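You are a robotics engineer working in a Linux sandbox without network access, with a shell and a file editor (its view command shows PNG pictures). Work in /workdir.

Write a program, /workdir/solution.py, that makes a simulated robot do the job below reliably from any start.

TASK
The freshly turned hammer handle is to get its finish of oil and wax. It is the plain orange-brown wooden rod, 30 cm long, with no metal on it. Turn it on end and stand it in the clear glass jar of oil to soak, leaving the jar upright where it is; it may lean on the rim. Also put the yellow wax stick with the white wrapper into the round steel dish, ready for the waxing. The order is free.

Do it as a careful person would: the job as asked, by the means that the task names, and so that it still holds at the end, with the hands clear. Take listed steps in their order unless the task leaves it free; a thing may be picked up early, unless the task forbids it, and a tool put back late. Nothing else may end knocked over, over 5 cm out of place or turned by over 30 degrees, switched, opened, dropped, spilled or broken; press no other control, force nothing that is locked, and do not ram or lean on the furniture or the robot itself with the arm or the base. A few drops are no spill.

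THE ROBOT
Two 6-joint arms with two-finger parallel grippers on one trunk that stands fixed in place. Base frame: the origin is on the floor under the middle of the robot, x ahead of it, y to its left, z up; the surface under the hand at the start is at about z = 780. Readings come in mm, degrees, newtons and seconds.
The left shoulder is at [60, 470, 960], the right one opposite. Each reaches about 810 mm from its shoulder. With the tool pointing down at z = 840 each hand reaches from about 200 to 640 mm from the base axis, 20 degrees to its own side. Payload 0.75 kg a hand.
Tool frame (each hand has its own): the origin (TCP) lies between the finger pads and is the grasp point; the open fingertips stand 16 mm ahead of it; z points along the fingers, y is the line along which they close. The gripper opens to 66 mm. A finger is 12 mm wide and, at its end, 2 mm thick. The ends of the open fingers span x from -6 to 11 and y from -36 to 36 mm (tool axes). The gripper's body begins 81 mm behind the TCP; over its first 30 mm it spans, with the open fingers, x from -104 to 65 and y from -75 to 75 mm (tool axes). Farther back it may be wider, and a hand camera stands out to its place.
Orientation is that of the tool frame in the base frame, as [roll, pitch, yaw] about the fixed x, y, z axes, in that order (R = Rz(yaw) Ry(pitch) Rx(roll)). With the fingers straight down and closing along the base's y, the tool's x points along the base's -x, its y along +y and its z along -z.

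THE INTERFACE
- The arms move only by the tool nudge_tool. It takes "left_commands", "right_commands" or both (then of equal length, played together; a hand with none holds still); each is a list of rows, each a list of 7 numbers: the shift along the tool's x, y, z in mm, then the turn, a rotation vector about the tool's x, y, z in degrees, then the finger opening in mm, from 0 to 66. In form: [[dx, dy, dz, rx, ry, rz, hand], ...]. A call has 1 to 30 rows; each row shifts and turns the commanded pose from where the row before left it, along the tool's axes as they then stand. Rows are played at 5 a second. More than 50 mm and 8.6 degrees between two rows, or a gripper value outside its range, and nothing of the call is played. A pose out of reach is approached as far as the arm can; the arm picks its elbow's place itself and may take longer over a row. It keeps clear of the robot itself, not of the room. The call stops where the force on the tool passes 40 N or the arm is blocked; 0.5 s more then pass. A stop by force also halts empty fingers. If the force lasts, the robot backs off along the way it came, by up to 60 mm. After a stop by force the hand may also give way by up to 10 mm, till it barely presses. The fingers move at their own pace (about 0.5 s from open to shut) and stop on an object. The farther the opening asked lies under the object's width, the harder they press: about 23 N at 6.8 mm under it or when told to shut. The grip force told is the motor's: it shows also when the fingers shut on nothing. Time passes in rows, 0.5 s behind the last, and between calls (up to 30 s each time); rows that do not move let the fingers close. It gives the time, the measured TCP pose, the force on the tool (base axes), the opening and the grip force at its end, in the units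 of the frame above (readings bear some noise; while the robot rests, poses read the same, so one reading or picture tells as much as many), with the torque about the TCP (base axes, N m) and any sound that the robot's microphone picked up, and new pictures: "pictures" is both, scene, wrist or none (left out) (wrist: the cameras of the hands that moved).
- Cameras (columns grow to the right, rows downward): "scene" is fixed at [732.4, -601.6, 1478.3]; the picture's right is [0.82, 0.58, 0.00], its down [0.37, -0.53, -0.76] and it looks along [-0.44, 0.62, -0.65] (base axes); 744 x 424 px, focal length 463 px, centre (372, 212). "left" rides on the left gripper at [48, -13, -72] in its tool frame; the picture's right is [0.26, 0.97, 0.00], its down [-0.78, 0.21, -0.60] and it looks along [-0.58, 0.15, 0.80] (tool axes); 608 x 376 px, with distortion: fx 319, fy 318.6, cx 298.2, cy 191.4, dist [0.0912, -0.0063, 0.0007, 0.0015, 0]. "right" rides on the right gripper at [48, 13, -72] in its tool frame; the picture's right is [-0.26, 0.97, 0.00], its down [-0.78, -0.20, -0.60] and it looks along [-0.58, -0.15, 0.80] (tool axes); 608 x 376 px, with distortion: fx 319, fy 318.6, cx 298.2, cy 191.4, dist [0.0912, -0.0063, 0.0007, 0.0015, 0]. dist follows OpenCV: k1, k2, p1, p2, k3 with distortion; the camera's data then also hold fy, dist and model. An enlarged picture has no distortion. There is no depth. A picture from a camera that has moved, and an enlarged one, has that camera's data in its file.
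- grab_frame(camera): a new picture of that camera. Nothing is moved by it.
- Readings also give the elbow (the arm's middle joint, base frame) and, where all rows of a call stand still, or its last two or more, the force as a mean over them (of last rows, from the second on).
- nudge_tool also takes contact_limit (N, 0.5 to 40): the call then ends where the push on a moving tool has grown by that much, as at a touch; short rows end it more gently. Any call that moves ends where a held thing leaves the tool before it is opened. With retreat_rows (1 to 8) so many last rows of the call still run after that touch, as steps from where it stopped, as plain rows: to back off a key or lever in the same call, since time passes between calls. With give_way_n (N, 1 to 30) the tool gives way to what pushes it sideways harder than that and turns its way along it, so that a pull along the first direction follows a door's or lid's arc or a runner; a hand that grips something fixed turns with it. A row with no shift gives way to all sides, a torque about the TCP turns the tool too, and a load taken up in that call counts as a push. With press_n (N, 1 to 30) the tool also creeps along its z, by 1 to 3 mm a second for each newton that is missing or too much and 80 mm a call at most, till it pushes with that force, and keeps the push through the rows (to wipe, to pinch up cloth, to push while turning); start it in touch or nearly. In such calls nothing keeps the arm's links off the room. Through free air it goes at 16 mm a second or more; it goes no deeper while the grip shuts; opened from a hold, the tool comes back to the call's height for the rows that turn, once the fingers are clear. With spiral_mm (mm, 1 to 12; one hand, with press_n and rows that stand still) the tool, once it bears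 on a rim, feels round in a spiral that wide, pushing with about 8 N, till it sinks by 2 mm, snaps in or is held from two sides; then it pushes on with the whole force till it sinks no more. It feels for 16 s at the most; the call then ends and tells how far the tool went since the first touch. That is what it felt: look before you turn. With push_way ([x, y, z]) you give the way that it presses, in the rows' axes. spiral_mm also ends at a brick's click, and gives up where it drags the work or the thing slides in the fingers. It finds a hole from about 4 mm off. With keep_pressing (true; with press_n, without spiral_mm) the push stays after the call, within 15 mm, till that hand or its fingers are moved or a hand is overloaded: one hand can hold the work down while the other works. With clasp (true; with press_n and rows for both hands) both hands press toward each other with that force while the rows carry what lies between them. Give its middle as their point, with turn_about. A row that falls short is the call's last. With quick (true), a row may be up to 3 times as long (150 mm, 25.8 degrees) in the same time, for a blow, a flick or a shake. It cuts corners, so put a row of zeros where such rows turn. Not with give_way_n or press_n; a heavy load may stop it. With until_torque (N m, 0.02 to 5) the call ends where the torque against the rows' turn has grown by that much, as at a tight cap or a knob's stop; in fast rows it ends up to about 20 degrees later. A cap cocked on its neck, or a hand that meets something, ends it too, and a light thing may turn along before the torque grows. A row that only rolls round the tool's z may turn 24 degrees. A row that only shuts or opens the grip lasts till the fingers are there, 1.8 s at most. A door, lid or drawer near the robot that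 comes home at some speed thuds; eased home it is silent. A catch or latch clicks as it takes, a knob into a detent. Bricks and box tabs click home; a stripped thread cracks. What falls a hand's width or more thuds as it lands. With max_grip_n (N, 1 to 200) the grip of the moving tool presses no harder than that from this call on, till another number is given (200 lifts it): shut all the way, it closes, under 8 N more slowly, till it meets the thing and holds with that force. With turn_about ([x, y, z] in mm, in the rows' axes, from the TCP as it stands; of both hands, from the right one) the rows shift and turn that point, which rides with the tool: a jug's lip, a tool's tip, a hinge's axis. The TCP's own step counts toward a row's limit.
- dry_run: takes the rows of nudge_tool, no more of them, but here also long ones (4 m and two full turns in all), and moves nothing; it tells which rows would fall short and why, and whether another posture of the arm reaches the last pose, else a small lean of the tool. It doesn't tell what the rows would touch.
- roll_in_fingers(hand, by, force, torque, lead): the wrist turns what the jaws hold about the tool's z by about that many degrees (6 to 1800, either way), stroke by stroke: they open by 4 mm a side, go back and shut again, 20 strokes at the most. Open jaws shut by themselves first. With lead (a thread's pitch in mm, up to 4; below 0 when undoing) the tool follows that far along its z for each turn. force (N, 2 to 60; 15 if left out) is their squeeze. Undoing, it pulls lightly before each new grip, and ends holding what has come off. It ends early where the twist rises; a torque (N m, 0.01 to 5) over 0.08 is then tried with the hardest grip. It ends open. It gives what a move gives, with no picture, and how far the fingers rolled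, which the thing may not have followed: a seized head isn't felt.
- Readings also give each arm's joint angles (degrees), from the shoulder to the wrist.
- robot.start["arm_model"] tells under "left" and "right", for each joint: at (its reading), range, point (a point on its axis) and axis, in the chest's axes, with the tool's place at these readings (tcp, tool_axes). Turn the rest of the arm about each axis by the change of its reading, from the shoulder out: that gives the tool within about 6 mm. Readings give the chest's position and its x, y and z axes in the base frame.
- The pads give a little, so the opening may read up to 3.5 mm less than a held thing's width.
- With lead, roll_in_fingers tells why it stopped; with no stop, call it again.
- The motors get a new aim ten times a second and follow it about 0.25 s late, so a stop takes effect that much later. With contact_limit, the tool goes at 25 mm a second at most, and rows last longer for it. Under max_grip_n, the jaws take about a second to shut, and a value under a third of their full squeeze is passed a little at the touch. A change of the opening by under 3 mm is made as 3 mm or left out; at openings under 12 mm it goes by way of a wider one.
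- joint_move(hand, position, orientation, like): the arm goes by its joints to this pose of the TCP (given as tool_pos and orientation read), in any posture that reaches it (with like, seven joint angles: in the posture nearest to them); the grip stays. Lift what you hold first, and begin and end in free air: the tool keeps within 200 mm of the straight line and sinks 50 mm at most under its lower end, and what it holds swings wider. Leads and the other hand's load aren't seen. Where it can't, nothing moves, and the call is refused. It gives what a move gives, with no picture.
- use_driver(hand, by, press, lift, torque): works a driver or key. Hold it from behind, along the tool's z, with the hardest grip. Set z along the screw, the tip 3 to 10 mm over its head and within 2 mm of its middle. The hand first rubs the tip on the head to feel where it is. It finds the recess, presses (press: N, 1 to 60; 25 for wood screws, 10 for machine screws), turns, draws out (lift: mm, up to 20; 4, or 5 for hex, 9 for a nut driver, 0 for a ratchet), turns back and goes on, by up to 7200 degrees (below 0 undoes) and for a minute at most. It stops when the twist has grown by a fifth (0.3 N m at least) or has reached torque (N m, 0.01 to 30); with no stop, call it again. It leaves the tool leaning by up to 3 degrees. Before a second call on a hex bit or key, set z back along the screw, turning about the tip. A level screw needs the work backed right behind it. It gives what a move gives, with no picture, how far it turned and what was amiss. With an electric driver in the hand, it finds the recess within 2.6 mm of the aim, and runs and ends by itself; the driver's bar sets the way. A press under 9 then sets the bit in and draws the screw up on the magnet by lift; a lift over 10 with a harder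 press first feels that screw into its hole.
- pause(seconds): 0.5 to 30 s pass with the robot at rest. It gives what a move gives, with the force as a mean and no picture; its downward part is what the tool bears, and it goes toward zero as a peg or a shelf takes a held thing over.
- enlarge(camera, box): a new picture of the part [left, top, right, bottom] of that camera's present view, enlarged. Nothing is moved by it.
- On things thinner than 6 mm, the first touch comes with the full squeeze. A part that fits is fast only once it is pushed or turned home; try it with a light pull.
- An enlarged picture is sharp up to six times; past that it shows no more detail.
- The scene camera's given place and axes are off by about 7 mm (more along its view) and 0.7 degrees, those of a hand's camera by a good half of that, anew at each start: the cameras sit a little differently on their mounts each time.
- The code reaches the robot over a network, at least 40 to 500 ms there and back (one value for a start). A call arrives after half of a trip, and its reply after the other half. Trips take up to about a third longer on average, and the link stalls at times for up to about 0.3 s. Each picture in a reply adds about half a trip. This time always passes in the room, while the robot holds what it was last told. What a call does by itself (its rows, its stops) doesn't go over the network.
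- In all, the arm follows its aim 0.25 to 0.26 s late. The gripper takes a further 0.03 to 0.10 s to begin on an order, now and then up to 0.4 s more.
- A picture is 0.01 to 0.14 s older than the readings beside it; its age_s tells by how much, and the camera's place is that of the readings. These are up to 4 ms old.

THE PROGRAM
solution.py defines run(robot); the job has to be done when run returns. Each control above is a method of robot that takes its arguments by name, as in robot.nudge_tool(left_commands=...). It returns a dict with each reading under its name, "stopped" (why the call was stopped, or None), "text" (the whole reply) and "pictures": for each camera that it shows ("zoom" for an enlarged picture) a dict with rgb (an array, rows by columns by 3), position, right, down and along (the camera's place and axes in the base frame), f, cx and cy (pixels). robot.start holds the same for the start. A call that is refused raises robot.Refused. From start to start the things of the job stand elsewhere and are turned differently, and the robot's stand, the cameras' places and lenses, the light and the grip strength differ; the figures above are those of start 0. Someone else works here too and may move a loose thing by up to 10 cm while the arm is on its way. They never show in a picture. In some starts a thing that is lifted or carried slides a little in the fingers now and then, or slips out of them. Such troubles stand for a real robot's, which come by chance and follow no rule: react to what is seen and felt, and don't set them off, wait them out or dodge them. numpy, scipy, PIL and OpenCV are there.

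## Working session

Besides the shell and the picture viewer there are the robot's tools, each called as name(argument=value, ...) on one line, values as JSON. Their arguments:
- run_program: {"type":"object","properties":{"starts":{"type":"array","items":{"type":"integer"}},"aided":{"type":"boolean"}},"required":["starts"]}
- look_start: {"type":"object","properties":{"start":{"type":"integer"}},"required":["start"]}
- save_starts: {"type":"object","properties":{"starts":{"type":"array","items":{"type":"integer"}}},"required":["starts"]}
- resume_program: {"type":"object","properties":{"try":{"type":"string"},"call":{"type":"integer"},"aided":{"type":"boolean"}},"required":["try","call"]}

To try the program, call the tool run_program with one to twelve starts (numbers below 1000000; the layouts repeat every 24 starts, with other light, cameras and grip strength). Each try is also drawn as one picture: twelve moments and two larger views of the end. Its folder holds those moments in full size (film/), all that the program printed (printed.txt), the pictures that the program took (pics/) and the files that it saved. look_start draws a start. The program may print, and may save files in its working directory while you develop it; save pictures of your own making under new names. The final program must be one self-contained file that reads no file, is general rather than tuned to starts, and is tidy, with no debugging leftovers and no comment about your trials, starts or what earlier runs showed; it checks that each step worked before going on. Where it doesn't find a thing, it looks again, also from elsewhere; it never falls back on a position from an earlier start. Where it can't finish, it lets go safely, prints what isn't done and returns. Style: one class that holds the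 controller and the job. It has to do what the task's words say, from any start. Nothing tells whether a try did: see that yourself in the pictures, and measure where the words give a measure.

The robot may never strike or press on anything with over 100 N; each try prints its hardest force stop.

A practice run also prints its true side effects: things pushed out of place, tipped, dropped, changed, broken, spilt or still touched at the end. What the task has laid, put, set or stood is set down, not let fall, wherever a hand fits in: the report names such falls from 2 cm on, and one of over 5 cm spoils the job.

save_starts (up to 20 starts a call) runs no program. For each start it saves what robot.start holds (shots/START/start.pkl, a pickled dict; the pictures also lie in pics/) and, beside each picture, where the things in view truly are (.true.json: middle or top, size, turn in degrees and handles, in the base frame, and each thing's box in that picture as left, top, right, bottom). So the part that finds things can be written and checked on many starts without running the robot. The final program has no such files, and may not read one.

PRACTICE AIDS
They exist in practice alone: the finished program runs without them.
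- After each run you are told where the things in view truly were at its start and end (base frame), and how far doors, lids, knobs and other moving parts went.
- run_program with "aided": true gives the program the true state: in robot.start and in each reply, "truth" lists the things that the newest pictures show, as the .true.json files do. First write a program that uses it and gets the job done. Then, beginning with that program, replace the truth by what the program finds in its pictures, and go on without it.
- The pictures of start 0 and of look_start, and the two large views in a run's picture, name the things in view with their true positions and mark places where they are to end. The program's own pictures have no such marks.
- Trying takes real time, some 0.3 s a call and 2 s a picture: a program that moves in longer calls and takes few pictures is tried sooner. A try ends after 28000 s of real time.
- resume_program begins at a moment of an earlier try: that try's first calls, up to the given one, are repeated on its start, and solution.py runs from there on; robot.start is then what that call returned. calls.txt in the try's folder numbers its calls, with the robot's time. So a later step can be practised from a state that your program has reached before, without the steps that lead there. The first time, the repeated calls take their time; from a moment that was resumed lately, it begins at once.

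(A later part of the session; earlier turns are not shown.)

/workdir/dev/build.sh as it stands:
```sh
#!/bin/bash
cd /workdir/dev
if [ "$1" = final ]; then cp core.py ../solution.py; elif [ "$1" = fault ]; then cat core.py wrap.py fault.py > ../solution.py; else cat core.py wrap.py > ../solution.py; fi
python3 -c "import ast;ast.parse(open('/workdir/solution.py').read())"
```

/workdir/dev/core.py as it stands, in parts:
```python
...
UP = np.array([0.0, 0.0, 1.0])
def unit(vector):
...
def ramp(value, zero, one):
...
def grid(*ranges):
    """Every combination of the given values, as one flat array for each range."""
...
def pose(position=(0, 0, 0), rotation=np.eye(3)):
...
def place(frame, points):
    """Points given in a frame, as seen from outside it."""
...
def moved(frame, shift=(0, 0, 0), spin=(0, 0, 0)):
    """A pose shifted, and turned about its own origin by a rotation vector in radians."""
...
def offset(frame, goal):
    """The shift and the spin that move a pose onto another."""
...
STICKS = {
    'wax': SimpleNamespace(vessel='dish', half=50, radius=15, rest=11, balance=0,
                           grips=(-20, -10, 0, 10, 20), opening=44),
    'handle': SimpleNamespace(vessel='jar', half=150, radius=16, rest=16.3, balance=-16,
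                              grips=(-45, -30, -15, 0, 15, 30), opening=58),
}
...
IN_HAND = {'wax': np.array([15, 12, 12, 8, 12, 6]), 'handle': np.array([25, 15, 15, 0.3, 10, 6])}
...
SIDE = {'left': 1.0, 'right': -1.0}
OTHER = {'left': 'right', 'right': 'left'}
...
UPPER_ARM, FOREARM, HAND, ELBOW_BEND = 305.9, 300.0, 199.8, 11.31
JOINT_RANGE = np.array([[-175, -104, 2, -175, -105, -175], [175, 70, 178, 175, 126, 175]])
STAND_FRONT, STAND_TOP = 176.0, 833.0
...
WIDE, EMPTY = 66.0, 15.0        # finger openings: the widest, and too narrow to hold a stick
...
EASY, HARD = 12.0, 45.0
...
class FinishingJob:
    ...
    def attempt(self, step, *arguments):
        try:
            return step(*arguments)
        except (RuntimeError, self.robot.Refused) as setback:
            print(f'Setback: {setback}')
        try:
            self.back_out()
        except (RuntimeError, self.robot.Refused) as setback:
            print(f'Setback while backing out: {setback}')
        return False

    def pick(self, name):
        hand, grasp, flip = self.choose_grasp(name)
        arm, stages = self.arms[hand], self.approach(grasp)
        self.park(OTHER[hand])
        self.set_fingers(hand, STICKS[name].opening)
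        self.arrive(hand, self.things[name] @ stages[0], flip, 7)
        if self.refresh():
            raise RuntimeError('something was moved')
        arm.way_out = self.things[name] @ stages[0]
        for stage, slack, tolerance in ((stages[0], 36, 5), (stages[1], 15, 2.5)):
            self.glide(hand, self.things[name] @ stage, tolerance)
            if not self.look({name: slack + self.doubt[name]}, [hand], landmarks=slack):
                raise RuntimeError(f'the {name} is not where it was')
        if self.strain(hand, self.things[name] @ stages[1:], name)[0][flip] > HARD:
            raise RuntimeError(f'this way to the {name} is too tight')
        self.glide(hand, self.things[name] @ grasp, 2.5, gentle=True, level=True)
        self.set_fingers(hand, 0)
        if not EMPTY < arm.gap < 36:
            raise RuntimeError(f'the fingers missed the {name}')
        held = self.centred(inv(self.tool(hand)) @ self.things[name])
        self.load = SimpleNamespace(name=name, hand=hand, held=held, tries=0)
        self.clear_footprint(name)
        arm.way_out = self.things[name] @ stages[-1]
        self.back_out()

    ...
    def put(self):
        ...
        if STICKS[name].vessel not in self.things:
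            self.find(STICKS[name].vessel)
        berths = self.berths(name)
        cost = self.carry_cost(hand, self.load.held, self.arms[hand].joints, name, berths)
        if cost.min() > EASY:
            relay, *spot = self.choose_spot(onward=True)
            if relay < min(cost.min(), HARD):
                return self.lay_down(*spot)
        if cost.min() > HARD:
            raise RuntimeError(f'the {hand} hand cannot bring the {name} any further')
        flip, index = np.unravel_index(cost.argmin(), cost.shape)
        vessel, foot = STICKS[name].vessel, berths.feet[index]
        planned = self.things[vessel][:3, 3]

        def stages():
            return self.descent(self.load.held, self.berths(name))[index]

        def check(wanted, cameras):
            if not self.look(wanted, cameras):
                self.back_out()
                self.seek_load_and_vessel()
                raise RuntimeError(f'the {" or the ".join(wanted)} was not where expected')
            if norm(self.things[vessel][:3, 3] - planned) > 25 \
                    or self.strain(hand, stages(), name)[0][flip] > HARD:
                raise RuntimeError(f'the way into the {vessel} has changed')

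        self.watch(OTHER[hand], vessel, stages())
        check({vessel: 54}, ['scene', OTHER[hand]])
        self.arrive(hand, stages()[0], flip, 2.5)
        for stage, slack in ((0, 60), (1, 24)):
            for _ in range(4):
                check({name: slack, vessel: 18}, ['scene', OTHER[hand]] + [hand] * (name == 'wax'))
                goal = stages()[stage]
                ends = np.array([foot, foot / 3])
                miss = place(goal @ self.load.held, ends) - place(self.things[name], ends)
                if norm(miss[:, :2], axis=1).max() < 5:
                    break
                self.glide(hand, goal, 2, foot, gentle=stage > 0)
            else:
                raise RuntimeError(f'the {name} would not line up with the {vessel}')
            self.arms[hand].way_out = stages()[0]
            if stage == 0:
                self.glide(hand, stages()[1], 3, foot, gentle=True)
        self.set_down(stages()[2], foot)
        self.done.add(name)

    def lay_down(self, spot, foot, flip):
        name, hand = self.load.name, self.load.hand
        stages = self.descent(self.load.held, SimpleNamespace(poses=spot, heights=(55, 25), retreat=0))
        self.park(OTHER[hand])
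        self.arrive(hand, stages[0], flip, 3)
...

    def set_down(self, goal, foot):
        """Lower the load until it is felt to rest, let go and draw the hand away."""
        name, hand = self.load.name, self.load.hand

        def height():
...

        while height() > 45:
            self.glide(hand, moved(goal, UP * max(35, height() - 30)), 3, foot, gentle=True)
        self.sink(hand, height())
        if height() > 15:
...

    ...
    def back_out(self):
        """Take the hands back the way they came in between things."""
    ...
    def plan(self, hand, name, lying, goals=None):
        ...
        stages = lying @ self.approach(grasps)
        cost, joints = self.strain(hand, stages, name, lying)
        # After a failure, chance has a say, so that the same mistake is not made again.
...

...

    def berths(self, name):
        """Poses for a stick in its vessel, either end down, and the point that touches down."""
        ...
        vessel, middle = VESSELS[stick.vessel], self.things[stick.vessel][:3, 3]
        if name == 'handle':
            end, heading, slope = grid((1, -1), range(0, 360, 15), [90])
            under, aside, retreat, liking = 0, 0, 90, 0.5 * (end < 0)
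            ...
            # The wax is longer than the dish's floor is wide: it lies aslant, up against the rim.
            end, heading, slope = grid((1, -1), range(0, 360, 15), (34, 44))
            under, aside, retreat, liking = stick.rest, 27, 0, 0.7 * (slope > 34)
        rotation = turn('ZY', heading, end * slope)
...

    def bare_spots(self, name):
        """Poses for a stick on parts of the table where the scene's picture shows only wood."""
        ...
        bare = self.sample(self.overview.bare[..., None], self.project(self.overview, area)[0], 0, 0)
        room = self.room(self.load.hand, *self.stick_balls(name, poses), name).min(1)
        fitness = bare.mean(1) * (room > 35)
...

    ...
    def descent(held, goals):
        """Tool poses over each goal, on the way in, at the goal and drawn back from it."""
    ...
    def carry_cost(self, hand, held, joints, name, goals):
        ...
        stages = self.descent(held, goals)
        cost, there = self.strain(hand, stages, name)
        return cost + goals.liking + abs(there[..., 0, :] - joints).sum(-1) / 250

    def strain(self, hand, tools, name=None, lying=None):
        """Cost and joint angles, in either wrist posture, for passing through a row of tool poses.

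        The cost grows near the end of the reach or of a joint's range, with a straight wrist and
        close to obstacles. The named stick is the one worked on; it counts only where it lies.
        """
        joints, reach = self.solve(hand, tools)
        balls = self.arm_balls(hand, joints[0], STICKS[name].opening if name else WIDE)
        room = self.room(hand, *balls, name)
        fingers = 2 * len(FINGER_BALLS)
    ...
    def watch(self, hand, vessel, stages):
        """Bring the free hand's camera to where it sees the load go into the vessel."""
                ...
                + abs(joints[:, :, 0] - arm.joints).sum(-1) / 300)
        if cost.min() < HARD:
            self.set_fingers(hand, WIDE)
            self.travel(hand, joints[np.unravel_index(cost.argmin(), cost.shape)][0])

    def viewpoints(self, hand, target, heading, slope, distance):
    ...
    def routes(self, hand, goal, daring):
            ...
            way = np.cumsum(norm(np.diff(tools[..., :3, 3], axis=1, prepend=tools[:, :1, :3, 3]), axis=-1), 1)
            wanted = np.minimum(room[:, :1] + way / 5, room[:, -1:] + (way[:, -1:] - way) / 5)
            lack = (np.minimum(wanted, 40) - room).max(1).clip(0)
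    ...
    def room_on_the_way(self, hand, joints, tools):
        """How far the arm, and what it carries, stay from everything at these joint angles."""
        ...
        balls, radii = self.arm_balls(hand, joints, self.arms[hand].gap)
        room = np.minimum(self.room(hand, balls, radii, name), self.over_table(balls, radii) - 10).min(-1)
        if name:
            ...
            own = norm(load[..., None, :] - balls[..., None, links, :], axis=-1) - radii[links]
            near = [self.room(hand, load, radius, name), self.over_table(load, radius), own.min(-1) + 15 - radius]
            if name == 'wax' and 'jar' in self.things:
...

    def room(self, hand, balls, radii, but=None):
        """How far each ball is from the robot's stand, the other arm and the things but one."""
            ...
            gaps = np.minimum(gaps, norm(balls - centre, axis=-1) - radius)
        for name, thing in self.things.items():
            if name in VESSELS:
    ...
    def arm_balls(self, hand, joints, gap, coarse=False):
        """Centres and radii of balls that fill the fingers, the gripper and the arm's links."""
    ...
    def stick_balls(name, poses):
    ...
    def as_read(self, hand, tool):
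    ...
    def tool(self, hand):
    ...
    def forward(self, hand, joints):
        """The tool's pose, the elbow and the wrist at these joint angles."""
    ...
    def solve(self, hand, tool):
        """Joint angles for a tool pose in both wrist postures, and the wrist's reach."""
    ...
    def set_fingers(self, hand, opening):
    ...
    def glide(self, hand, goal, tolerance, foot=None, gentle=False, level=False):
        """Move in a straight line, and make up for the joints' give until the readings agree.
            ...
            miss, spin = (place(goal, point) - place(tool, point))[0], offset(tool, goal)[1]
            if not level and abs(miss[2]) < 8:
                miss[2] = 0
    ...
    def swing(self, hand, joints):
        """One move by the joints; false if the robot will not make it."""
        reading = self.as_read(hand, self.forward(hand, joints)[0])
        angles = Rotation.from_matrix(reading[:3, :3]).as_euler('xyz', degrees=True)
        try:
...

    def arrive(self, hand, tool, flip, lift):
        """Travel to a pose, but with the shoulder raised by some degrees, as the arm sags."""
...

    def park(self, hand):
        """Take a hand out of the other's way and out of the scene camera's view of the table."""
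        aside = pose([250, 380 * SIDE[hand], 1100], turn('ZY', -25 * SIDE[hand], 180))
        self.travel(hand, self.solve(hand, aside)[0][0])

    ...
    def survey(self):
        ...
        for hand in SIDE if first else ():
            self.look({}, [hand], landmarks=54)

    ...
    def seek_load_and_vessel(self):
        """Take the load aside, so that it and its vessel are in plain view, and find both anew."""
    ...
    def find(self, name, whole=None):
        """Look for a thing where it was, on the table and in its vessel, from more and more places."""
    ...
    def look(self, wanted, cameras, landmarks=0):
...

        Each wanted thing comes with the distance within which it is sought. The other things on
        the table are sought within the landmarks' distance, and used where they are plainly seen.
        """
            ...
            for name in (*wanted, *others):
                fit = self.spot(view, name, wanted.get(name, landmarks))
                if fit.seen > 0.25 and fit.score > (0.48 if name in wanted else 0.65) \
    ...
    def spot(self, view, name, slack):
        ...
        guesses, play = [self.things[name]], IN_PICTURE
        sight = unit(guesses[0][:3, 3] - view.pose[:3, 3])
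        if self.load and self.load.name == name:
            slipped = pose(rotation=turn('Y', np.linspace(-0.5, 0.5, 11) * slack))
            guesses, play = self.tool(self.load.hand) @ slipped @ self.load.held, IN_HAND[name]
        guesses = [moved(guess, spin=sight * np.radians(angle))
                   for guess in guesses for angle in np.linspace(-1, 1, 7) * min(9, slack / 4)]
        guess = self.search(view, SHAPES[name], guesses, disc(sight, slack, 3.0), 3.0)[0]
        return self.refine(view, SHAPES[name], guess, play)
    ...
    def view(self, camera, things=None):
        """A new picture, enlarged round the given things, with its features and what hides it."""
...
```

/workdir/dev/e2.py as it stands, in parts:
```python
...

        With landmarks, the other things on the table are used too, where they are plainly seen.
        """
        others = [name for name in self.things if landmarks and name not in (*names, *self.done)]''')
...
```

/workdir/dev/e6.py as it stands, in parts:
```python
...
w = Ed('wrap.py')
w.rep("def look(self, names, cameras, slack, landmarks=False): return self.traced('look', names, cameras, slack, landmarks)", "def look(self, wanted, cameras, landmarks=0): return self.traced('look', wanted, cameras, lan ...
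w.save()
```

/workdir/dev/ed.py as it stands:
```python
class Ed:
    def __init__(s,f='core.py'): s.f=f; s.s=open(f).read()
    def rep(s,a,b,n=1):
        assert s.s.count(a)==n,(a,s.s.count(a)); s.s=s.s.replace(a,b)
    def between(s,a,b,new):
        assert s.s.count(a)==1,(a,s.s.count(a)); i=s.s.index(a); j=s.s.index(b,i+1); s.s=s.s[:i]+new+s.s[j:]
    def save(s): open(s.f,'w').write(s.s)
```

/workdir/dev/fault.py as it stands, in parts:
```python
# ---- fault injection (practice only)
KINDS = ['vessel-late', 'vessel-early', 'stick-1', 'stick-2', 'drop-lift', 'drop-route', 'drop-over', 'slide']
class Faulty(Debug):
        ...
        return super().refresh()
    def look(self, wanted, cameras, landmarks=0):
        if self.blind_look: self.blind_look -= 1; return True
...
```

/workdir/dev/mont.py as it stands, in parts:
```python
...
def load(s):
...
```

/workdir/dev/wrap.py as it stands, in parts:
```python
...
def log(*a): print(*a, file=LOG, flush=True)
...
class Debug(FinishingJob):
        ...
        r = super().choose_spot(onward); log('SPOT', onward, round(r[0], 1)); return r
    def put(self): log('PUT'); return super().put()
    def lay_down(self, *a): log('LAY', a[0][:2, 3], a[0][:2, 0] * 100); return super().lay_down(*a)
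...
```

```bash
cd /workdir/runs; sed -n '/^GRASP wax/,/^GRASP handle/p' 021_start200/log.txt | cut -c1-190 | grep -v "fingers l\|refresh" | head -120
```

```text
GRASP wax right at 10 tilt 20 lean 12 x1.0 flip 0 23.6s
   #12 swing l [ 24.  -24.5 106.8   1.9  99.7  -2. ] -> [ 0.3  1.4 -0.3 -0.  -0.   0.3] at [ 253.6  377.6 1096.5] gap 66.1 t 22.1
   #13 fingers r 44 -> 44.1 0.1
   #14 swing r [  41.1   40.3   54.6  -19.7   63.3 -102.6] -> [0.1 0.4 1.  0.4 0.  0. ] at [ 558.2 -114.   942.4] gap 44.1 t 27.0
   #19 push r [  0.5  -3.1 -64.6] [-4.   3.8  0.7] got [  1.4  -3.3 -62.9] [-3.9  3.4  0.9] F [-12.2 -10.7   0.1] gap 44.1 z 879.5
[9] #20 look({'wax': 37.5}, ['right'], 36) -> True: r:w 0.98/1.00 r:d 0.00/0.00 r:j 0.01/0.03 r:h 0.01/0.03
      bias l [-8.5  5.9  2. ] [-2.  -2.  -1.4] r [-5.8  1.8 -0.6] [ 1.9  1.9 -1.3]
   #21 push r [  8.4   4.8 -37. ] [ 3.6  3.8 -0.4] got [  6.6   3.3 -39. ] [ 3.   3.8 -0.6] F [-19.7 -14.4   2. ] gap 44.1 z 836.6
[10] #22 look({'wax': 16.5}, ['right'], 15) -> True: r:w 0.98/0.84 r:d 0.00/0.00 r:j 0.00/0.03 r:h 0.00/0.00
      bias l [-8.5  5.9  2. ] [-2.  -2.  -1.4] r [-6.9  5.4 -1.3] [ 0.9  3.1 -1.9]
   #23 push r [ 20.8  -2.9 -31.6] [2.3 0.5 0.2] got [ 20.3  -2.5 -31.9] [2.3 0.6 0.5] F [-21.3 -13.6   2.9] gap 44.1 z 804.0
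   #24 fingers r 0 -> 24.4 31.5
   #25 push r [ -5.6 -11.2  53.2] [-0.2  0.1  0. ] got [ -7.2 -10.8  30.1] [-1.2  1.3  0. ] F [23.  17.6 -6.6] gap 24.4 z 835.0
   #26 push r [ 1.6 -0.4 23.1] [ 1.  -1.3 -0. ] got [ 1.3 -1.6 18.5] [ 0.4 -0.4  0.2] F [ 3.7  4.3 -8.3] gap 24.4 z 853.5
PUT
   #30 swing l [101.9   1.5 120.  -37.3  69.2 116.9] -> [-0.2  0.  -0.2  0.4  0.  -0.5] at [ 99.3 152.8 939.7] gap 66.1 t 48.7
[12] #32 look({'dish': 54}, ['scene', 'left'], 0) -> True: s:d 0.60/1.00 l:d 0.81/1.00
      bias l [-11.7  -1.1   3.6] [ 0.8 -2.5 -0.4] r [-6.9  5.4 -1.3] [ 0.9  3.1 -1.9]
      held [-14.5   0.    9.6] axis [94.  -0.  34.1] rel [ 277.6 -291.4   62.4] dir [ 89.6 -44.3  -1.3] TRUE [ 277. -288.   64.] 5 -28.0
   #33 swing r [  53.5   36.9   51.7  -17.    52.7 -106.1] -> [-0.   3.  -0.1  0.3  0.4 -0.2] at [479.1  33.5 987.2] gap 24.4 t 52.5
   #34 swing r [ 61.6  26.8  68.4 -35.4  35.6 -91.8] -> [-0.1  2.9 -0.2  0.3  0.5  0.1] at [ 420.    69.1 1030.3] gap 24.4 t 53.9
   refused joint_move it found no way there; nothing moved
   #34 swing r [  64.8   44.7   59.7 -141.5  -30.6  -49. ] -> [ -3.3 -15.    8.5 106.4  66.7 -42.7] at [ 420.    69.1 1030.3] gap 24.4 t 53.9
   #36 follow r [  64.8   44.7   59.7 -141.5  -30.6  -49. ] -> [-0.1 -2.5  1.4  1.1  0.7 -1.5] at [290.4 184.6 957.9] gap 24.1
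[13] #39 look({'wax': 60, 'dish': 18}, ['scene', 'left', 'right'], 0) -> True: s:w 0.67/0.50 s:d 0.59/1.00 l:w 0.71/0.86 l:d 0.82/1.00 r:w 0.69/0.51 r:d 0.33/0.13
      bias l [-11.5  -3.9   8.1] [ 0.4 -1.9 -0.9] r [-12.3  17.   -5.7] [-1.8  3.2 -3.7]
      held [-11.7  -0.    6.8] axis [90.   0.  43.6] rel [ -4.4  19.1 158.5] dir [-3.1 84.6 53.2] TRUE [ -6.  20. 156.] 35 92.0
SETBACK RuntimeError('the way into the dish has changed')
PUT
SPOT True 111.7
   #43 swing l [104.  -21.7 145.2 -41.9  58.1 102.6] -> [-0.   1.6 -0.6  0.2  0.5  0.6] at [106.7 231.2 936.8] gap 66.1 t 102.8
[15] #45 look({'dish': 54}, ['scene', 'left'], 0) -> True: s:d 0.60/1.00 l:d 0.96/1.00
      bias l [-13.6  -4.1   5.4] [-0.5 -1.8  0.2] r [-12.3  17.   -5.7] [-1.8  3.2 -3.7]
      held [-11.7  -0.    6.8] axis [90.   0.  43.6] rel [ -4.8  19.2 154.1] dir [-3.4 85.1 52.5] TRUE [ -7.  20. 150.] 34 92.0
   refused joint_move it found no way there; nothing moved
   #45 swing r [68.8 59.8 19.6  0.4 76.7 -2.2] -> [  -4.   -17.1   41.3 -140.9 -106.8  -48.4] at [283.6 196.9 948.2] gap 24.1 t 102.8
   #48 follow r [68.8 59.8 19.6  0.4 76.7 -2.2] -> [ 0.   1.8 -3.8 -0.3  1.9 -0.2] at [287.7 168.6 927.8] gap 24.1
[16] #51 look({'wax': 60, 'dish': 18}, ['scene', 'left', 'right'], 0) -> True: s:w 0.73/0.63 s:d 0.65/0.85 l:w 0.59/0.71 l:d 0.97/1.00 r:w 0.83/0.53 r:d 0.26/0.31
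      bias l [-13.   -6.7   7.1] [-1.1 -1.9 -0.7] r [-9.4  1.1 -6.3] [0.8 1.3 0.2]
      held [-12.6  -0.    9.8] axis [94.3  0.  33.3] rel [  5.7  -9.2 141.8] dir [-23.1 -70.5 -67.1] TRUE [  5.  -9. 140.] 42 -107.0
   #52 push r [ -4.2  10.  -29.6] [2.2 0.8 4.5] got [ -6.9   8.1 -52.2] [0.  1.7 4.1] F [11.3 31.3 -1.6] gap 24.1 z 875.0
   #53 push r [ 3.4  3.7 22. ] [ 0. -0.  0.] got [ 2.7  3.7 33.3] [ 2.2 -0.8  0.1] F [0.3 4.  2.2] gap 24.1 z 908.3
   #54 push r [  0.1  -1.8 -10.7] [ 0. -0.  0.] got [ -0.1  -3.3 -31.6] [-1.6  0.7  0. ] F [12.  31.1 -1.3] gap 24.1 z 876.7
   #55 push r [ 0.7  2.8 20.5] [ 0. -0.  0.] got [ 0.1  1.4 32.7] [ 1.1 -0.4  0.3] F [ -5.4 -14.1  -0.6] gap 24.1 z 909.4
   #56 push r [  0.3   0.5 -11.9] [ 0. -0. -0.] got [  0.1   0.  -32.7] [-1.4  0.7 -0.3] F [10.  26.2 -3.2] gap 24.1 z 876.7
   #57 push r [ 0.8  1.6 20.4] [ 0. -0.  0.] got [ 0.5  1.5 35.5] [ 1.9 -0.9  0.2] F [ -5.1 -10.5   0.4] gap 24.1 z 912.2
   #58 push r [ -0.5  -1.5 -14.6] [-0. -0. -0.] got [ -0.6  -3.1 -36.9] [-1.7  0.6 -0.3] F [12.  30.9 -1.3] gap 24.1 z 875.3
SETBACK RuntimeError('the right hand stays 22 mm short of its goal')
PUT
   #62 swing l [ 88.7 -25.7 137.5 -26.1  58.7  75.6] -> [ 0.4  1.1  1.  -0.4 -0.2  0.3] at [126.7 227.  961.6] gap 66.1 t 137.8
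[18] #64 look({'dish': 54}, ['scene', 'left'], 0) -> True: s:d 0.70/0.71 l:d 0.90/0.75
      bias l [-12.4  -4.9   2. ] [-2.7 -2.6 -0.9] r [-9.4  1.1 -6.3] [0.8 1.3 0.2]
      held [-12.6  -0.    9.8] axis [94.3  0.  33.3] rel [ 0.1 -2.9 88.5] dir [-20.1 -71.6 -66.8] TRUE [ 0.  3. 87.] 41 -103.0
   refused joint_move it found no way there; nothing moved
   #64 swing r [ 64.6  45.3  58.6  40.3  30.4 127.5] -> [   3.8   16.1  -32.1  -36.4   38.2 -134.8] at [285.8 159.9 873.1] gap 24.1 t 137.8
   refused joint_move it found no way there; nothing moved
   #64 swing r [65.6 50.7 46.9 24.6 45.3 74.5] -> [  2.8  10.7 -20.4 -20.7  23.3 -81.8] at [285.8 159.9 873.1] gap 24.1 t 137.8
   refused joint_move it found no way there; nothing moved
   #64 swing r [ 64.4  47.3  53.   33.7  38.1 104.5] -> [   4.    14.1  -26.5  -29.8   30.5 -111.8] at [285.8 159.9 873.1] gap 24.1 t 137.8
   refused joint_move it found no way there; nothing moved
   #64 swing r [64.5 48.3 49.4 28.9 45.3 84.5] -> [  3.9  13.1 -22.9 -25.   23.3 -91.8] at [285.8 159.9 873.1] gap 24.1 t 137.8
   #65 swing r [67.2 56.7 35.  11.7 58.8 25.3] -> [ 0.1  3.5 -0.3 -0.1  0.5 -0.7] at [280.  167.9 848.8] gap 24.1 t 142.7
   refused joint_move it found no way there; nothing moved
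   #65 swing r [64.7 48.5 51.4 31.2 40.  94.5] -> [  2.6  11.7 -16.7 -19.6  19.3 -69.9] at [280.  167.9 848.8] gap 24.1 t 142.7
   #66 swing r [66.1 56.6 38.9 16.1 54.5 41.2] -> [ 0.1  3.3  0.1 -0.3  0.1 -0.3] at [282.6 167.6 833.8] gap 24.1 t 145.1
   refused joint_move it found no way there; nothing moved
   #66 swing r [ 64.6  45.3  58.6  40.3  30.4 127.5] -> [  1.6  14.6 -19.6 -24.5  24.2 -86.6] at [282.6 167.6 833.8] gap 24.1 t 145.1
   #68 follow r [ 64.6  45.3  58.6  40.3  30.4 127.5] -> [ 0.  -0.2  0.2  0.1 -0.2 -0.3] at [290.2 186.8 935.6] gap 24.1
[19] #71 look({'wax': 60, 'dish': 18}, ['scene', 'left', 'right'], 0) -> True: s:w 0.67/0.42 s:d 0.67/0.78 l:w 0.74/0.86 l:d 0.91/1.00 r:w 0.74/0.49 r:d 0.11/0.05
      bias l [-9.3  2.   6.8] [-1.3 -2.   0.9] r [-18.8  13.8 -12.7] [ 0.8  7.5 -2.4]
      held [-10.6  -0.    3.9] axis [86.3 -0.  50.5] rel [ -0.1  16.1 136.7] dir [-5.2 85.  52.4] TRUE [ -1.  17. 134.] 33 94.0
SETBACK RuntimeError('the way into the dish has changed')
PUT
SPOT True 154.1
SETBACK RuntimeError('the right hand cannot bring the wax any further')
SPOT False 0.4
LAY [460. -80.] [  0. 100.]
   #75 swing l [ 23.6 -24.8 108.    1.2  98.8  -0.3] -> [ 0.4  0.7  0.9 -0.2 -0.2  0.4] at [ 249.4  380.2 1092.7] gap 66.1 t 192.1
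   #76 swing r [ 36.3  36.   71.2  21.3  57.2 119.2] -> [ 0.2  2.8  0.1  0.1 -0.5 -0.2] at [460.2 -70.9 857.1] gap 24.1 t 193.7
SET DOWN
   #77 push r [ -0.4  -2.2 -22.4] [-0.  0. -0.] got [-1.  -2.9 -9.8] [ 0.3 -0.5  0.1] F [9.9 7.8 1.3] gap 24.1 z 847.3
   #78 push r [  0.4   0.6 -12.5] [-0.  0. -0.] got [ 2.1  1.  -2.3] [ 0.7 -0.8  0. ] F [4.1 2.9 4.5] gap 24.1 z 845.0
   #79 push r [ -2.   -0.6 -10.2] [-0.  0. -0.] got [ -1.3  -1.1 -11.1] [-0.1 -0.1 -0.1] F [2.9 2.6 5.1] gap 24.1 z 833.9
   #80 push r [ -0.  -0. -20.] [0. 0. 0.] got [ -0.4   0.  -18. ] [ 0.1 -0.   0.1] F [2.5 2.3 4.4] gap 24.1 z 815.9
   #81 push r [-0.  -0.  -8.1] [0. 0. 0.] got [ 0.1  0.4 -8.4] [0. 0. 0.] F [2.6 2.5 4.7] gap 24.1 z 807.5
   #82 push r [-0. -0. -7.] [0. 0. 0.] got [ 0.4 -0.1 -6.5] [ 0.1 -0.   0. ] F [2.9 1.9 7.5] gap 24.1 z 801.0
   #83 push r [-0. -0. -7.] [0. 0. 0.] got [ 1.4  1.3 -1. ] [ 0.5 -0.4 -0.3] F [ 3.6  3.3 11.6] gap 24.1 z 800.0
   #84 push r [ 0.  0. 10.] [0. 0. 0.] got [-0.4 -0.3  0.2] [ 0.   0.5 -0.5] F [-1.  -1.   1.7] gap 24.1 z 800.2
   #85 fingers r 44 -> 44.1 0.1
   #86 push r [ 0.  0. 70.] [0. 0. 0.] got [-2.7 -2.7 47.6] [-1.4  1.9  0.1] F [-0.4 -0.4 -8.5] gap 44.1 z 846.4
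   #87 push r [ 2.7  2.7 22.4] [ 1.4 -1.9 -0.1] got [ 3.1  2.2 21.3] [ 1.3 -1.8  0.1] F [-0.2 -0.5 -7.6] gap 44.1 z 867.7
   #88 swing r [ 18.7 -29.9 108.1   1.5  94.3  -3.7] -> [ 0.2  1.3 -0.2  0.2 -0.2  0.1] at [ 253.6 -377.6 1096.7] gap 44.1 t 214.1
[21] #90 find('dish', None) -> None: s:d 0.58/1.00
      at [280.9 182.2 780. ] [100.   0.   0.] False
[22] #92 find('wax', None) -> None: s:w 0.93/1.00 s:w 0.13/1.00 s:w 0.19/1.00 s:w 0.14/1.00 s:w 0.24/1.00
      at [466.3 -86.4 791. ] [  0.9 100.    0. ] False
[23] #93 find('jar', None) -> None: s:j 0.74/1.00
      at [564.4  82.4 780. ] [100.   0.   0.] False
[24] #95 find('handle', None) -> None: s:h 0.96/1.00 s:h 0.59/1.00 s:h 0.04/1.00 s:h 0.05/1.00
      at [ 382.2 -215.5  796.3] [ -1.5 100.    0. ] False
GRASP wax right at 10 tilt 10 lean 0 x-1.0 flip 0 3.8s
   #95 fingers r 44 -> 44.1 0.0
   #96 swing r [ 34.6  30.4  68.6  16.2  65.2 -58.3] -> [-0.1  0.3  1.  -0.4  0.2  0.1] at [ 466.9 -103.9  934.4] gap 44.1 t 225.9
   #101 push r [ -0.7   1.8 -58.4] [-2.8  4.7  0.2] got [ -1.9   2.5 -57.5] [-2.4  4.4  0.5] F [-14.6  -9.4   0.4] gap 44.1 z 876.9
[26] #102 look({'wax': 37.5}, ['right'], 36) -> True: r:w 0.93/0.72 r:d 0.10/0.23 r:j 0.84/0.55 r:h 0.59/0.24
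      bias l [-9.3  2.   6.8] [-1.3 -2.   0.9] r [-10.6   6.3 -11.8] [ 1.3  3.6 -1.7]
   #103 push r [ -6.7  32.4 -41.8] [-4.9  0.6  0.4] got [ -4.3  32.9 -41.6] [-4.7  0.4  0.5] F [-17.5 -14.7  -0.4] gap 44.1 z 836.2
[27] #104 look({'wax': 16.5}, ['right'], 15) -> True: r:w 0.92/0.64 r:d 0.12/0.20 r:j 0.82/0.39 r:h 0.51/0.20
      bias l [-9.3  2.   6.8] [-1.3 -2.   0.9] r [-11.4   3.7  -9.3] [ 2.4  3.8 -1.9]
   #105 push r [ -2.9   1.3 -38.7] [-0.4  1.6  0.1] got [ -1.7   2.4 -34.6] [-0.4  1.  -0.2] F [3.6 1.8 4.6] gap 44.1 z 804.1
   #106 push r [-1.2 -1.1 -4.1] [-0.  0.  0.] got [-1.3 -1.  -4.2] [-0.1  0.1 -0.1] F [3.9 2.1 4.9] gap 44.1 z 799.9
   #107 fingers r 0 -> 23.8 33.3
   #108 push r [ 0.5  1.  55.5] [0.1 0.4 0.3] got [-5.2 -2.3 27.5] [-1.5  2.6  0.5] F [-2.8 -0.7 -8.7] gap 23.8 z 827.0
   #109 push r [ 5.7  3.3 28. ] [ 1.6 -2.2 -0.2] got [ 6.1  4.1 27.8] [ 1.6 -2.1 -0.4] F [ -1.8  -1.2 -10.1] gap 23.8 z 854.8
PUT
   #113 swing l [ 92.4 -25.2 137.  -26.4  60.   80.7] -> [-0.2  0.2 -0.2  0.2  0.1  0. ] at [117.7 229.1 971.3] gap 66.1 t 247.8
[29] #115 look({'dish': 54}, ['scene', 'left'], 0) -> True: s:d 0.54/0.90 l:d 0.92/1.00
      bias l [-9.5  1.4  2.9] [-1.2 -2.4  0.9] r [-11.4   3.7  -9.3] [ 2.4  3.8 -1.9]
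      held [11.5 -0.   7.7] axis [-98.5   0.   17.2] rel [ 186.1 -267.3   67.8] dir [  0.9 100.   -1.3] TRUE [ 186. -263.   69.] 0 89.0
   #116 swing r [ 64.9  48.6  49.8  33.2  39.9 -42.4] -> [-0.2  0.9  0.1 -0.5  1.2  0.1] at [280.7 190.5 917. ] gap 23.8 t 251.0
```

```bash
cd /workdir/runs; grep -n -A16 "INJECT" 021_start206/log.txt | cut -c1-190;  grep -n -B10 -A3 "SETBACK" 021_start202/log.txt | cut -c1-190
```

```text
32:INJECT dish [-76.5 -18.5   0. ]
33-PUT
34-   #27 fingers r 66.0 -> 65.9 0.2
35-   #28 swing r [ 43.7   5.  103.7  35.7  48.6 -64.3] -> [-0.1  0.1  0.8 -0.6  0.3  0.3] at [ 321.  -101.5  991.8] gap 65.9 t 43.6
36-[11] #30 look({'dish': 54}, ['scene', 'right'], 0) -> False: s:d 0.12/1.00 r:d 0.14/0.62
37-      bias l [-5.4  5.5 -3.9] [-1.5 -1.6  0.3] r [-5.9 -5.2 -1.2] [3.1 0.9 4.2]
38-      held [12.3  0.  15.4] axis [86.5 -0.  50.2] rel [  89.2 -257.2   68.1] dir [ 77.9 -62.7  -0.1] TRUE [  12. -278.   68.] 1 -39.0
39-   #31 swing r [ 23.  -26.7 107.9   3.2  98.2  -5.7] -> [ 0.2  1.5 -0.2  0.2 -0.4 -0.4] at [ 253.8 -376.9 1095.2] gap 65.9 t 46.6
40-   #32 swing l [  50.8   44.4   52.8  -17.5   49.8 -153.8] -> [ 0.1  3.3  1.1  0.2 -0.6 -0.1] at [501.9  -4.7 886.2] gap 24.1 t 48.3
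41-   #33 swing l [  41.6   49.6   48.9  -14.    41.1 -147.7] -> [ 0.1  0.6  0.9 -0.1  0.3 -0.4] at [590.8  41.2 898.3] gap 24.1 t 49.4
42-   #34 swing l [  39.3   50.    54.9  -13.2   45.3 -157.1] -> [ 0.8 -0.4 -1.1  0.1 -1.3  1.4] at [585.5  69.9 870.3] gap 24.1 t 50.4
43-[12] #37 find('dish', None) -> None: s:d 0.11/0.55 s:d 0.79/0.79
44-      at [466.9 223.9 780. ] [100.   0.   0.] False
45-[13] #39 look({'wax': 60}, ['scene', 'left'], 0) -> True: s:w 0.74/0.48 l:w 0.96/0.45
46-      bias l [-7.7  2.9 -2.2] [-1.3 -1.7  0.2] r [-5.9 -5.2 -1.2] [3.1 0.9 4.2]
47-      held [11.2  0.  19. ] axis [84.5 -0.  53.5] rel [ 134.2 -164.8   82.1] dir [ 91.6 -40.2   0.4] TRUE [ 133. -164.   82.] 1 -24.0
48-SETBACK RuntimeError('the dish was not where expected')
90-      bias l [ 5.7 -5.8  1.6] [-1.3 -1.2 -1.3] r [ 1.8 -7.2 -9.9] [0.7 0.5 0. ]
91-      held [ 2.3 -0.   6.7] axis [-98.8   0.   15.7] rel [ -3.   -7.1 112.2] dir [ 60.   58.3 -54.7] TRUE [ -7.  -7. 111.] 34 45.0
92-   #80 swing r [ 26.7 -27.4 106.7   0.7 100.2   1.8] -> [ 0.1  1.5 -0.4  0.2 -0.1 -0.4] at [ 253.5 -376.7 1096.3] gap 66.1 t 126.2
93-   #81 swing l [ 29.   15.6 102.9  28.3  65.8  61.4] -> [ 0.3  1.9  0.  -0.1 -0.   0. ] at [368.1 195.8 898.1] gap 23.9 t 127.8
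94-   #82 swing l [ 16.7  17.6 102.8  28.1  65.9  62.1] -> [ 0.2  0.3  0.3  0.  -0.1 -0.1] at [417.  267.6 894.2] gap 23.9 t 128.9
95-[22] #83 find('dish', None) -> None: s:d 1.00/0.53
96-      at [357.2 186.  780. ] [100.   0.   0.] False
97-[23] #85 look({'wax': 60}, ['scene', 'left'], 0) -> True: s:w 0.20/0.19 l:w 0.84/0.39
98-      bias l [ 5.8 -5.8  1.6] [-1.6 -1.2 -1.5] r [ 1.8 -7.2 -9.9] [0.7 0.5 0. ]
99-      held [ 2.2 -0.   6.9] axis [-98.7   0.   16.1] rel [ 57.5  77.3 108.9] dir [ 42.8  71.5 -55.3] TRUE [ 54.  75. 108.] 34 59.0
100:SETBACK RuntimeError('the wax or the dish was not where expected')
101-PUT
102-[24] #88 refresh() -> False: s:j 0.81/0.70 s:h 0.97/1.00 s:h 0.72/1.00
103-   #88 fingers r 66.0 -> 66.1 0.0
```

```bash
cd /workdir/runs; sed -n 72,91p 021_start202/log.txt | cut -c1-190; cd ../dev; python3 tile.py 3 0.65 ../runs/021_start202/d21_*.jpg
```

```text
   #61 push l [2.6 0.5 0. ] [-0.  0. -0.] got [ 1.6  1.1 -0.9] [ 0.  -0.  -0.1] F [-12.9  16.7   1.2] gap 44.1 z 836.1
[18] #62 look({'wax': 16.5}, ['left'], 15) -> True: l:w 0.93/0.72 l:d 0.25/0.11 l:j 0.68/0.70 l:h 0.00/0.00
      bias l [ 2.6 -6.  -3.1] [-2.8 -1.8 -1.8] r [ 6.6 -7.1 -2.6] [ 3.2 -1.   1.1]
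   #63 push l [  0.9   1.5 -37.1] [-1.3 -1.1 -0.1] got [  3.5  -2.  -33.3] [-2.  -1.1 -0.5] F [ 2.  -4.1  6.1] gap 44.1 z 804.2
   #64 push l [-2.6  3.5 -3.8] [ 0. -0.  0.] got [-2.6  3.3 -6.3] [0.2 0.2 0. ] F [ 4.3 -6.   3.8] gap 44.1 z 797.9
   #65 fingers l 0 -> 23.9 23.1
   #66 push l [-0.  -0.7 59.1] [0.2 0.  0.3] got [-2.7  4.3 35.5] [2.4 1.6 0.1] F [-1.   1.  -9.9] gap 23.9 z 831.8
   #67 push l [ 2.7 -5.  23.6] [-2.2 -1.5  0.2] got [ 3.5 -5.4 23. ] [-2.2 -1.2  0.4] F [-1.4  0.8 -9. ] gap 23.9 z 854.8
PUT
[19] #70 refresh() -> False: s:d 0.86/1.00 s:j 0.76/1.00 s:h 0.97/0.68 s:h 0.67/0.64
   #71 fingers r 66.0 -> 66.1 0.0
   #72 swing r [ 33.   23.8  74.7  36.5  77.5 -84. ] -> [-0.2  0.1  0.9 -0.8  0.2  0.3] at [ 414.7 -116.9  994.8] gap 66.1 t 116.0
[20] #74 look({'dish': 54}, ['scene', 'right'], 0) -> True: s:d 0.88/1.00 r:d 0.43/0.25
      bias l [ 2.6 -6.  -3.1] [-2.8 -1.8 -1.8] r [ 6.6 -7.1 -2.6] [ 3.2 -1.   1.1]
      held [ 1.7 -0.   5.8] axis [-98.5   0.   17.3] rel [  31.9 -143.    71.5] dir [85.3 52.2 -0.9] TRUE [  35. -140.   72.] 0 31.0
   #75 swing l [49.5 26.9 81.5 13.4 67.7 85.9] -> [ 0.1  2.8 -0.1 -0.2 -0.1 -0.2] at [345.3  66.5 884.5] gap 23.9 t 118.8
   #76 swing l [ 31.5  15.3 102.9  28.6  65.6  61.9] -> [ 0.4  2.6 -0.5 -0.7  0.4  0.6] at [354.6 182.1 892.7] gap 23.9 t 120.0
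[21] #79 look({'wax': 60, 'dish': 18}, ['scene', 'right', 'left'], 0) -> False: s:w 0.22/0.22 s:d 0.49/0.24 r:w 0.92/0.39 r:d 0.36/0.88 l:w 0.87/0.39 l:d 0.43/0.18
      bias l [ 5.7 -5.8  1.6] [-1.3 -1.2 -1.3] r [ 1.8 -7.2 -9.9] [0.7 0.5 0. ]
      held [ 2.3 -0.   6.7] axis [-98.8   0.   15.7] rel [ -3.   -7.1 112.2] dir [ 60.   58.3 -54.7] TRUE [ -7.  -7. 111.] 34 45.0
```

View /workdir/dev/v.png

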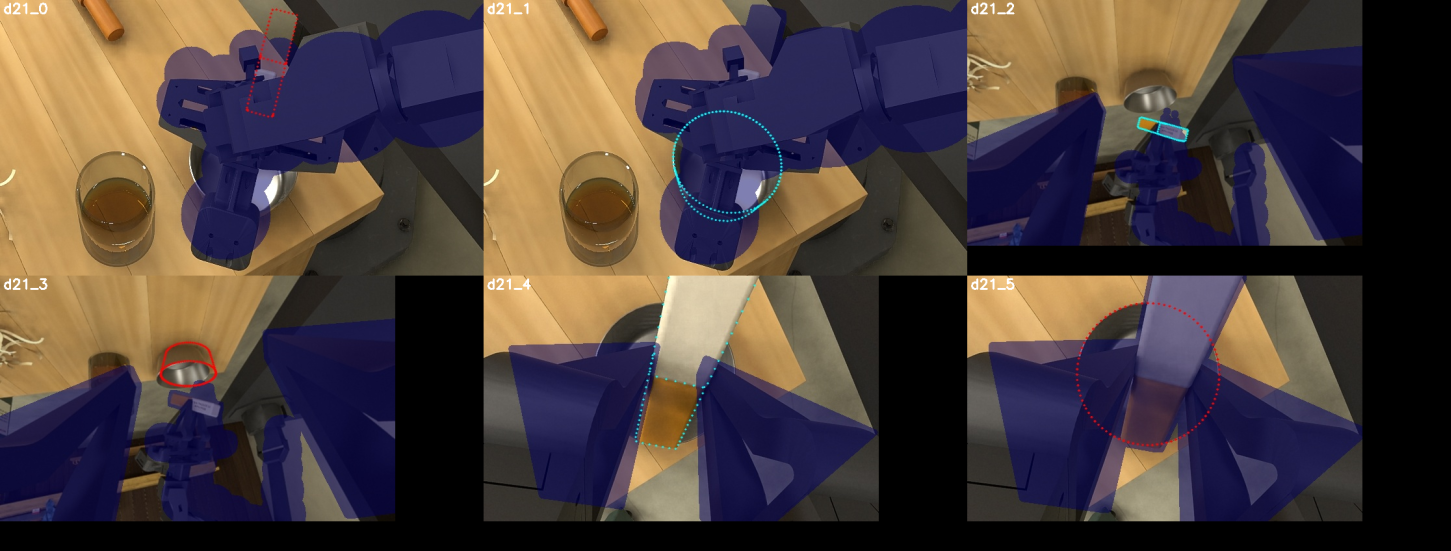

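```bash
cd /workdir/dev; cat > e8.py <<'E'
from ed import Ed
e = Ed()
# pick
e.rep('''self.arrive(hand, self.things[name] @ stages[0], flip, 7)''', '''self.arrive(hand, pose(UP * 40) @ self.things[name] @ stages[0], flip)''')
e.rep('''        for stage, slack, tolerance in ((stages[0], 36, 5), (stages[1], 15, 2.5)):
''', '''        for stage, tolerance in ((stages[0], 5), (stages[1], 2.5)):
''')
e.rep('''{name: slack + self.doubt[name]}, [hand], landmarks=slack)''', '''{name: 16 + self.doubt[name]}, [hand], landmarks=True)''')
e.rep('''self.look({}, [hand], landmarks=54)''', '''self.look({}, [hand], landmarks=True)''')
e.between('''        flip, index = np.unravel_index(cost.argmin(), cost.shape)
        vessel, foot = STICKS''', '''    def set_down''', '''        flip, index = np.unravel_index(cost.argmin(), cost.shape)
        self.insert(self.descent(self.load.held, berths)[index], flip)

    def insert(self, stages, flip):
        """Bring the load over its vessel, line it up by sight and lower it in."""
        name, hand = self.load.name, self.load.hand
        vessel, watcher = STICKS[name].vessel, OTHER[hand]
        cameras, planned = ['scene', watcher], self.things[vessel]

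        def check_vessel():
            if norm(offset(planned, self.things[vessel])[0]) > 25:
                raise RuntimeError(f'the {vessel} was moved')

        self.watch(watcher, vessel, stages)
        if not self.look({vessel: 18}, cameras):
            self.find(vessel)
            check_vessel()
            self.watch(watcher, vessel, stages)
        self.arrive(hand, stages[0], flip)
        for stage, slack, rise in ((0, 60, 30), (1, 24, 70)):
            for _ in range(4):
                self.arms[hand].way_out = moved(self.tool(hand), UP * rise)
                if not self.look({name: slack, vessel: 18}, cameras + [hand] * (name == 'wax')):
                    self.seek_load_and_vessel()
                    raise RuntimeError(f'the {name} or the {vessel} was not where expected')
                check_vessel()
                stages, foot = self.nearest_berth()
                ends = np.array([foot, foot / 3])
                miss = place(stages[stage] @ self.load.held, ends) - place(self.things[name], ends)
                if norm(miss[:, :2], axis=1).max() < 5:
                    break
                self.glide(hand, stages[stage], 2, foot, gentle=stage > 0)
            else:
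                raise RuntimeError(f'the {name} would not line up with the {vessel}')
            if stage == 0:
                self.glide(hand, stages[1], 3, foot, gentle=True)
        self.set_down(stages[2], foot)
        self.done.add(name)

    def lay_down(self, spot, foot, flip):
        name, hand = self.load.name, self.load.hand
        stages = self.descent(self.load.held, SimpleNamespace(poses=spot, heights=(55, 25), retreat=0))
        self.park(OTHER[hand])
        self.arrive(hand, stages[0], flip)
        self.arms[hand].way_out = stages[0]
        self.set_down(stages[2], foot)
        self.things.pop(name)

''')
e.rep('''        while height() > 45:
            self.glide(hand, moved(goal, UP * max(35, height() - 30)), 3, foot, gentle=True)''', '''        while height() > 55:
            self.glide(hand, moved(goal, UP * (height() - 28)), 3, foot, gentle=True)''')
e.rep('''        cost, joints = self.strain(hand, stages, name, lying)''', '''        cost, joints = self.strain(hand, stages, name, lying, alone=True)''')
e.rep('''        cost, there = self.strain(hand, stages, name)''', '''        cost, there = self.strain(hand, stages, name, alone=True)''')
e.rep('''    def berths(self, name):''', '''    def berths(self, name, fine=False):''')
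e.rep('''        if name == 'handle':
            end, heading, slope = grid((1, -1), range(0, 360, 15), [90])''', '''        headings = range(0, 360, 5 if fine else 15)
        if name == 'handle':
            end, heading, slope = grid((1, -1), headings, [90])''')
e.rep('''grid((1, -1), range(0, 360, 15), (34, 44))''', '''grid((1, -1), headings, range(31, 50, 3) if fine else (34, 44))''')
e.rep('''0.7 * (slope > 34)''', '''0.7 * ramp(slope, 34, 44)''')
e.rep('''    def bare_spots(self, name):''', '''    def nearest_berth(self):
        """The stages and the foot for putting the load in with little turning from how it hangs."""
        name, hand = self.load.name, self.load.hand
        berths = self.berths(name, fine=True)
        turning = Rotation.from_matrix(berths.poses[:, :3, :3] @ self.things[name][:3, :3].T).magnitude()
        near = np.argsort(turning)[:16 if name == 'handle' else 70]
        stages = self.descent(self.load.held, berths)[near]
        cost, joints = self.strain(hand, stages, name)
        travel = abs(joints[:, :, 0] - self.arms[hand].joints).sum(-1)
        cost[travel > 130] = np.inf
        total = (np.maximum(cost, EASY / 2) + travel / 30 + (np.degrees(turning[near]) / 10) ** 2
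                 + berths.liking[near])
        flip, index = np.unravel_index(total.argmin(), total.shape)
        if cost[flip, index] > HARD:
            raise RuntimeError(f'this way into the {STICKS[name].vessel} is too tight')
        return stages[index], berths.feet[near[index]]

    def bare_spots(self, name):''')
e.rep('''self.room(self.load.hand, *self.stick_balls(name, poses), name)''', '''self.room(*self.stick_balls(name, poses), name)''')
e.rep('''    def strain(self, hand, tools, name=None, lying=None):''', '''    def strain(self, hand, tools, name=None, lying=None, alone=False):''')
e.rep('''it counts only where it lies.
''', '''it counts only where it lies.
        With alone, the other arm is taken to have made way.
''')
e.rep('''room = self.room(hand, *balls, name)''', '''room = self.room(*balls, name, None if alone else OTHER[hand])''')
e.rep('''self.room(hand, balls, radii, name)''', '''self.room(balls, radii, name, OTHER[hand])''')
e.rep('''self.room(hand, load, radius, name)''', '''self.room(load, radius, name, OTHER[hand])''')
e.between('''    def room(self, hand, balls''', '''        for name, thing in self.things.items():''', '''    def room(self, balls, radii, but, other=None):
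        """How far each ball is from the robot's stand, the things but one, and the other arm."""
        gaps = np.hypot((balls[..., 0] - STAND_FRONT).clip(0), (balls[..., 2] - STAND_TOP).clip(0))
        if other:
            arm = self.arms[other]
            for centre, radius in zip(*self.arm_balls(other, arm.joints, arm.gap, coarse=True)):
                gaps = np.minimum(gaps, norm(balls - centre, axis=-1) - radius)
''')
e.rep('''        if cost.min() < HARD:
            self.set_fingers(hand, WIDE)
            self.travel(hand, joints[np.unravel_index(cost.argmin(), cost.shape)][0])
''', '''        if cost.min() > HARD:
            return self.park(hand)
        self.set_fingers(hand, WIDE)
        self.travel(hand, joints[np.unravel_index(cost.argmin(), cost.shape)][0])
''')
e.rep('''room[:, -1:] + (way''', '''room[:, -1:].clip(15) + (way''')
e.rep('''            if not level and abs(miss[2]) < 8:''', '''            if not level and -15 < miss[2] < 8:''')
e.rep('''        reading = self.as_read(hand, self.forward(hand, joints)[0])
''', '''        joints = joints - [0, SAG, 0, 0, 0, 0]
        reading = self.as_read(hand, self.forward(hand, joints)[0])
''')
e.rep('''JOINT_RANGE = np.array(''', '''SAG = 2.2       # by about this much the shoulder stays under its command
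JOINT_RANGE = np.array(''')
e.between('''    def arrive(self''', '''    def park''', '''    def arrive(self, hand, tool, flip):
        self.travel(hand, self.solve(hand, tool)[0][flip])

''')
e.rep('''        self.travel(hand, self.solve(hand, aside)[0][0])''', '''        self.arrive(hand, aside, 0)''')
e.rep('''        self.park(OTHER[hand])
        self.travel(hand, self.arms[hand].joints - [15, 0, 0, 0, 0, 0])
''', '''        self.back_out()
        self.park(OTHER[hand])
        aside = self.arms[hand].joints - np.outer((15, 25, 35, -20, 0), [1, 0, 0, 0, 0, 0])
        room = self.room_on_the_way(hand, aside, self.forward(hand, aside)[0])
        self.travel(hand, aside[np.minimum(room, 30).argmax()])
''')
e.rep('''    def look(self, wanted, cameras, landmarks=0):''', '''    def look(self, wanted, cameras, landmarks=False):''')
e.rep('''The other things on
        the table are sought within the landmarks' distance, and used where they are plainly seen.''', '''With landmarks, the
        other things on the table are used too, where they are plainly seen.''')
e.rep('''wanted.get(name, landmarks)''', '''wanted.get(name, 15)''')
e.rep('''        sight = unit(guesses[0][:3, 3] - view.pose[:3, 3])
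        if self.load and self.load.name == name:''', '''        ray = guesses[0][:3, 3] - view.pose[:3, 3]
        sight = unit(ray)
        if self.load and self.load.name == name:''')
e.rep('''@ slipped @ self.load.held, IN_HAND[name]
''', '''@ slipped @ self.load.held, IN_HAND[name]
        elif view.camera in SIDE and not self.arms[view.camera].located:
            slack += min(0.12 * norm(ray), 45)
''')
e.save()
w = Ed('wrap.py'); w.rep('landmarks=0', 'landmarks=False')
w.rep("    def put(self): log('PUT')", """    def nearest_berth(self):
        s, f = super().nearest_berth(); X = s[2] @ self.load.held
        log('      berth', X[:3, 0] * 100, 'cost', self.strain(self.load.hand, s, self.load.name)[0]); return s, f
    def put(self): log('PUT')"""); w.save()
w = Ed('fault.py'); w.rep('landmarks=0', 'landmarks=False')
w.rep("KINDS = ['vessel-late', 'vessel-early', 'stick-1', 'stick-2', 'drop-lift', 'drop-route', 'drop-over', 'slide']", "KINDS = ['vessel-late', 'vessel-late', 'vessel-late', 'vessel-early', 'drop-lift', 'drop-route', 'slide']"); w.save()
E
python3 e8.py; ./build.sh fault; grep -n "arrive(\|\.room(" core.py
```

```text
225:        self.arrive(hand, pose(UP * 40) @ self.things[name] @ stages[0], flip)
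284:        self.arrive(hand, stages[0], flip)
309:        self.arrive(hand, stages[0], flip)
491:        room = self.room(*self.stick_balls(name, poses), name).min(1)
524:        room = self.room(*balls, name, None if alone else OTHER[hand])
612:        room = np.minimum(self.room(balls, radii, name, OTHER[hand]), self.over_table(balls, radii) - 10).min(-1)
617:            near = [self.room(load, radius, name, OTHER[hand]), self.over_table(load, radius), own.min(-1) + 15 - radius]
865:    def arrive(self, hand, tool, flip):
871:        self.arrive(hand, aside, 0)
```

```bash
cd /workdir/dev; cat > e9.py <<'E'
from ed import Ed
e = Ed()
e.rep('''self.arrive(hand, pose(UP * 40) @ self.things[name] @ stages[0], flip)''', '''self.arrive(hand, self.things[name] @ stages[0], flip, lift=5)''')
e.rep('''    def arrive(self, hand, tool, flip):
        self.travel(hand, self.solve(hand, tool)[0][flip])
''', '''    def arrive(self, hand, tool, flip, lift=0):
        """Travel to a pose, or to above it with the shoulder raised by some degrees."""
        self.travel(hand, self.solve(hand, tool)[0][flip] - [0, lift, 0, 0, 0, 0])
''')
e.save()
E
python3 e9.py; ./build.sh fault
```

```text
(no output)
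```

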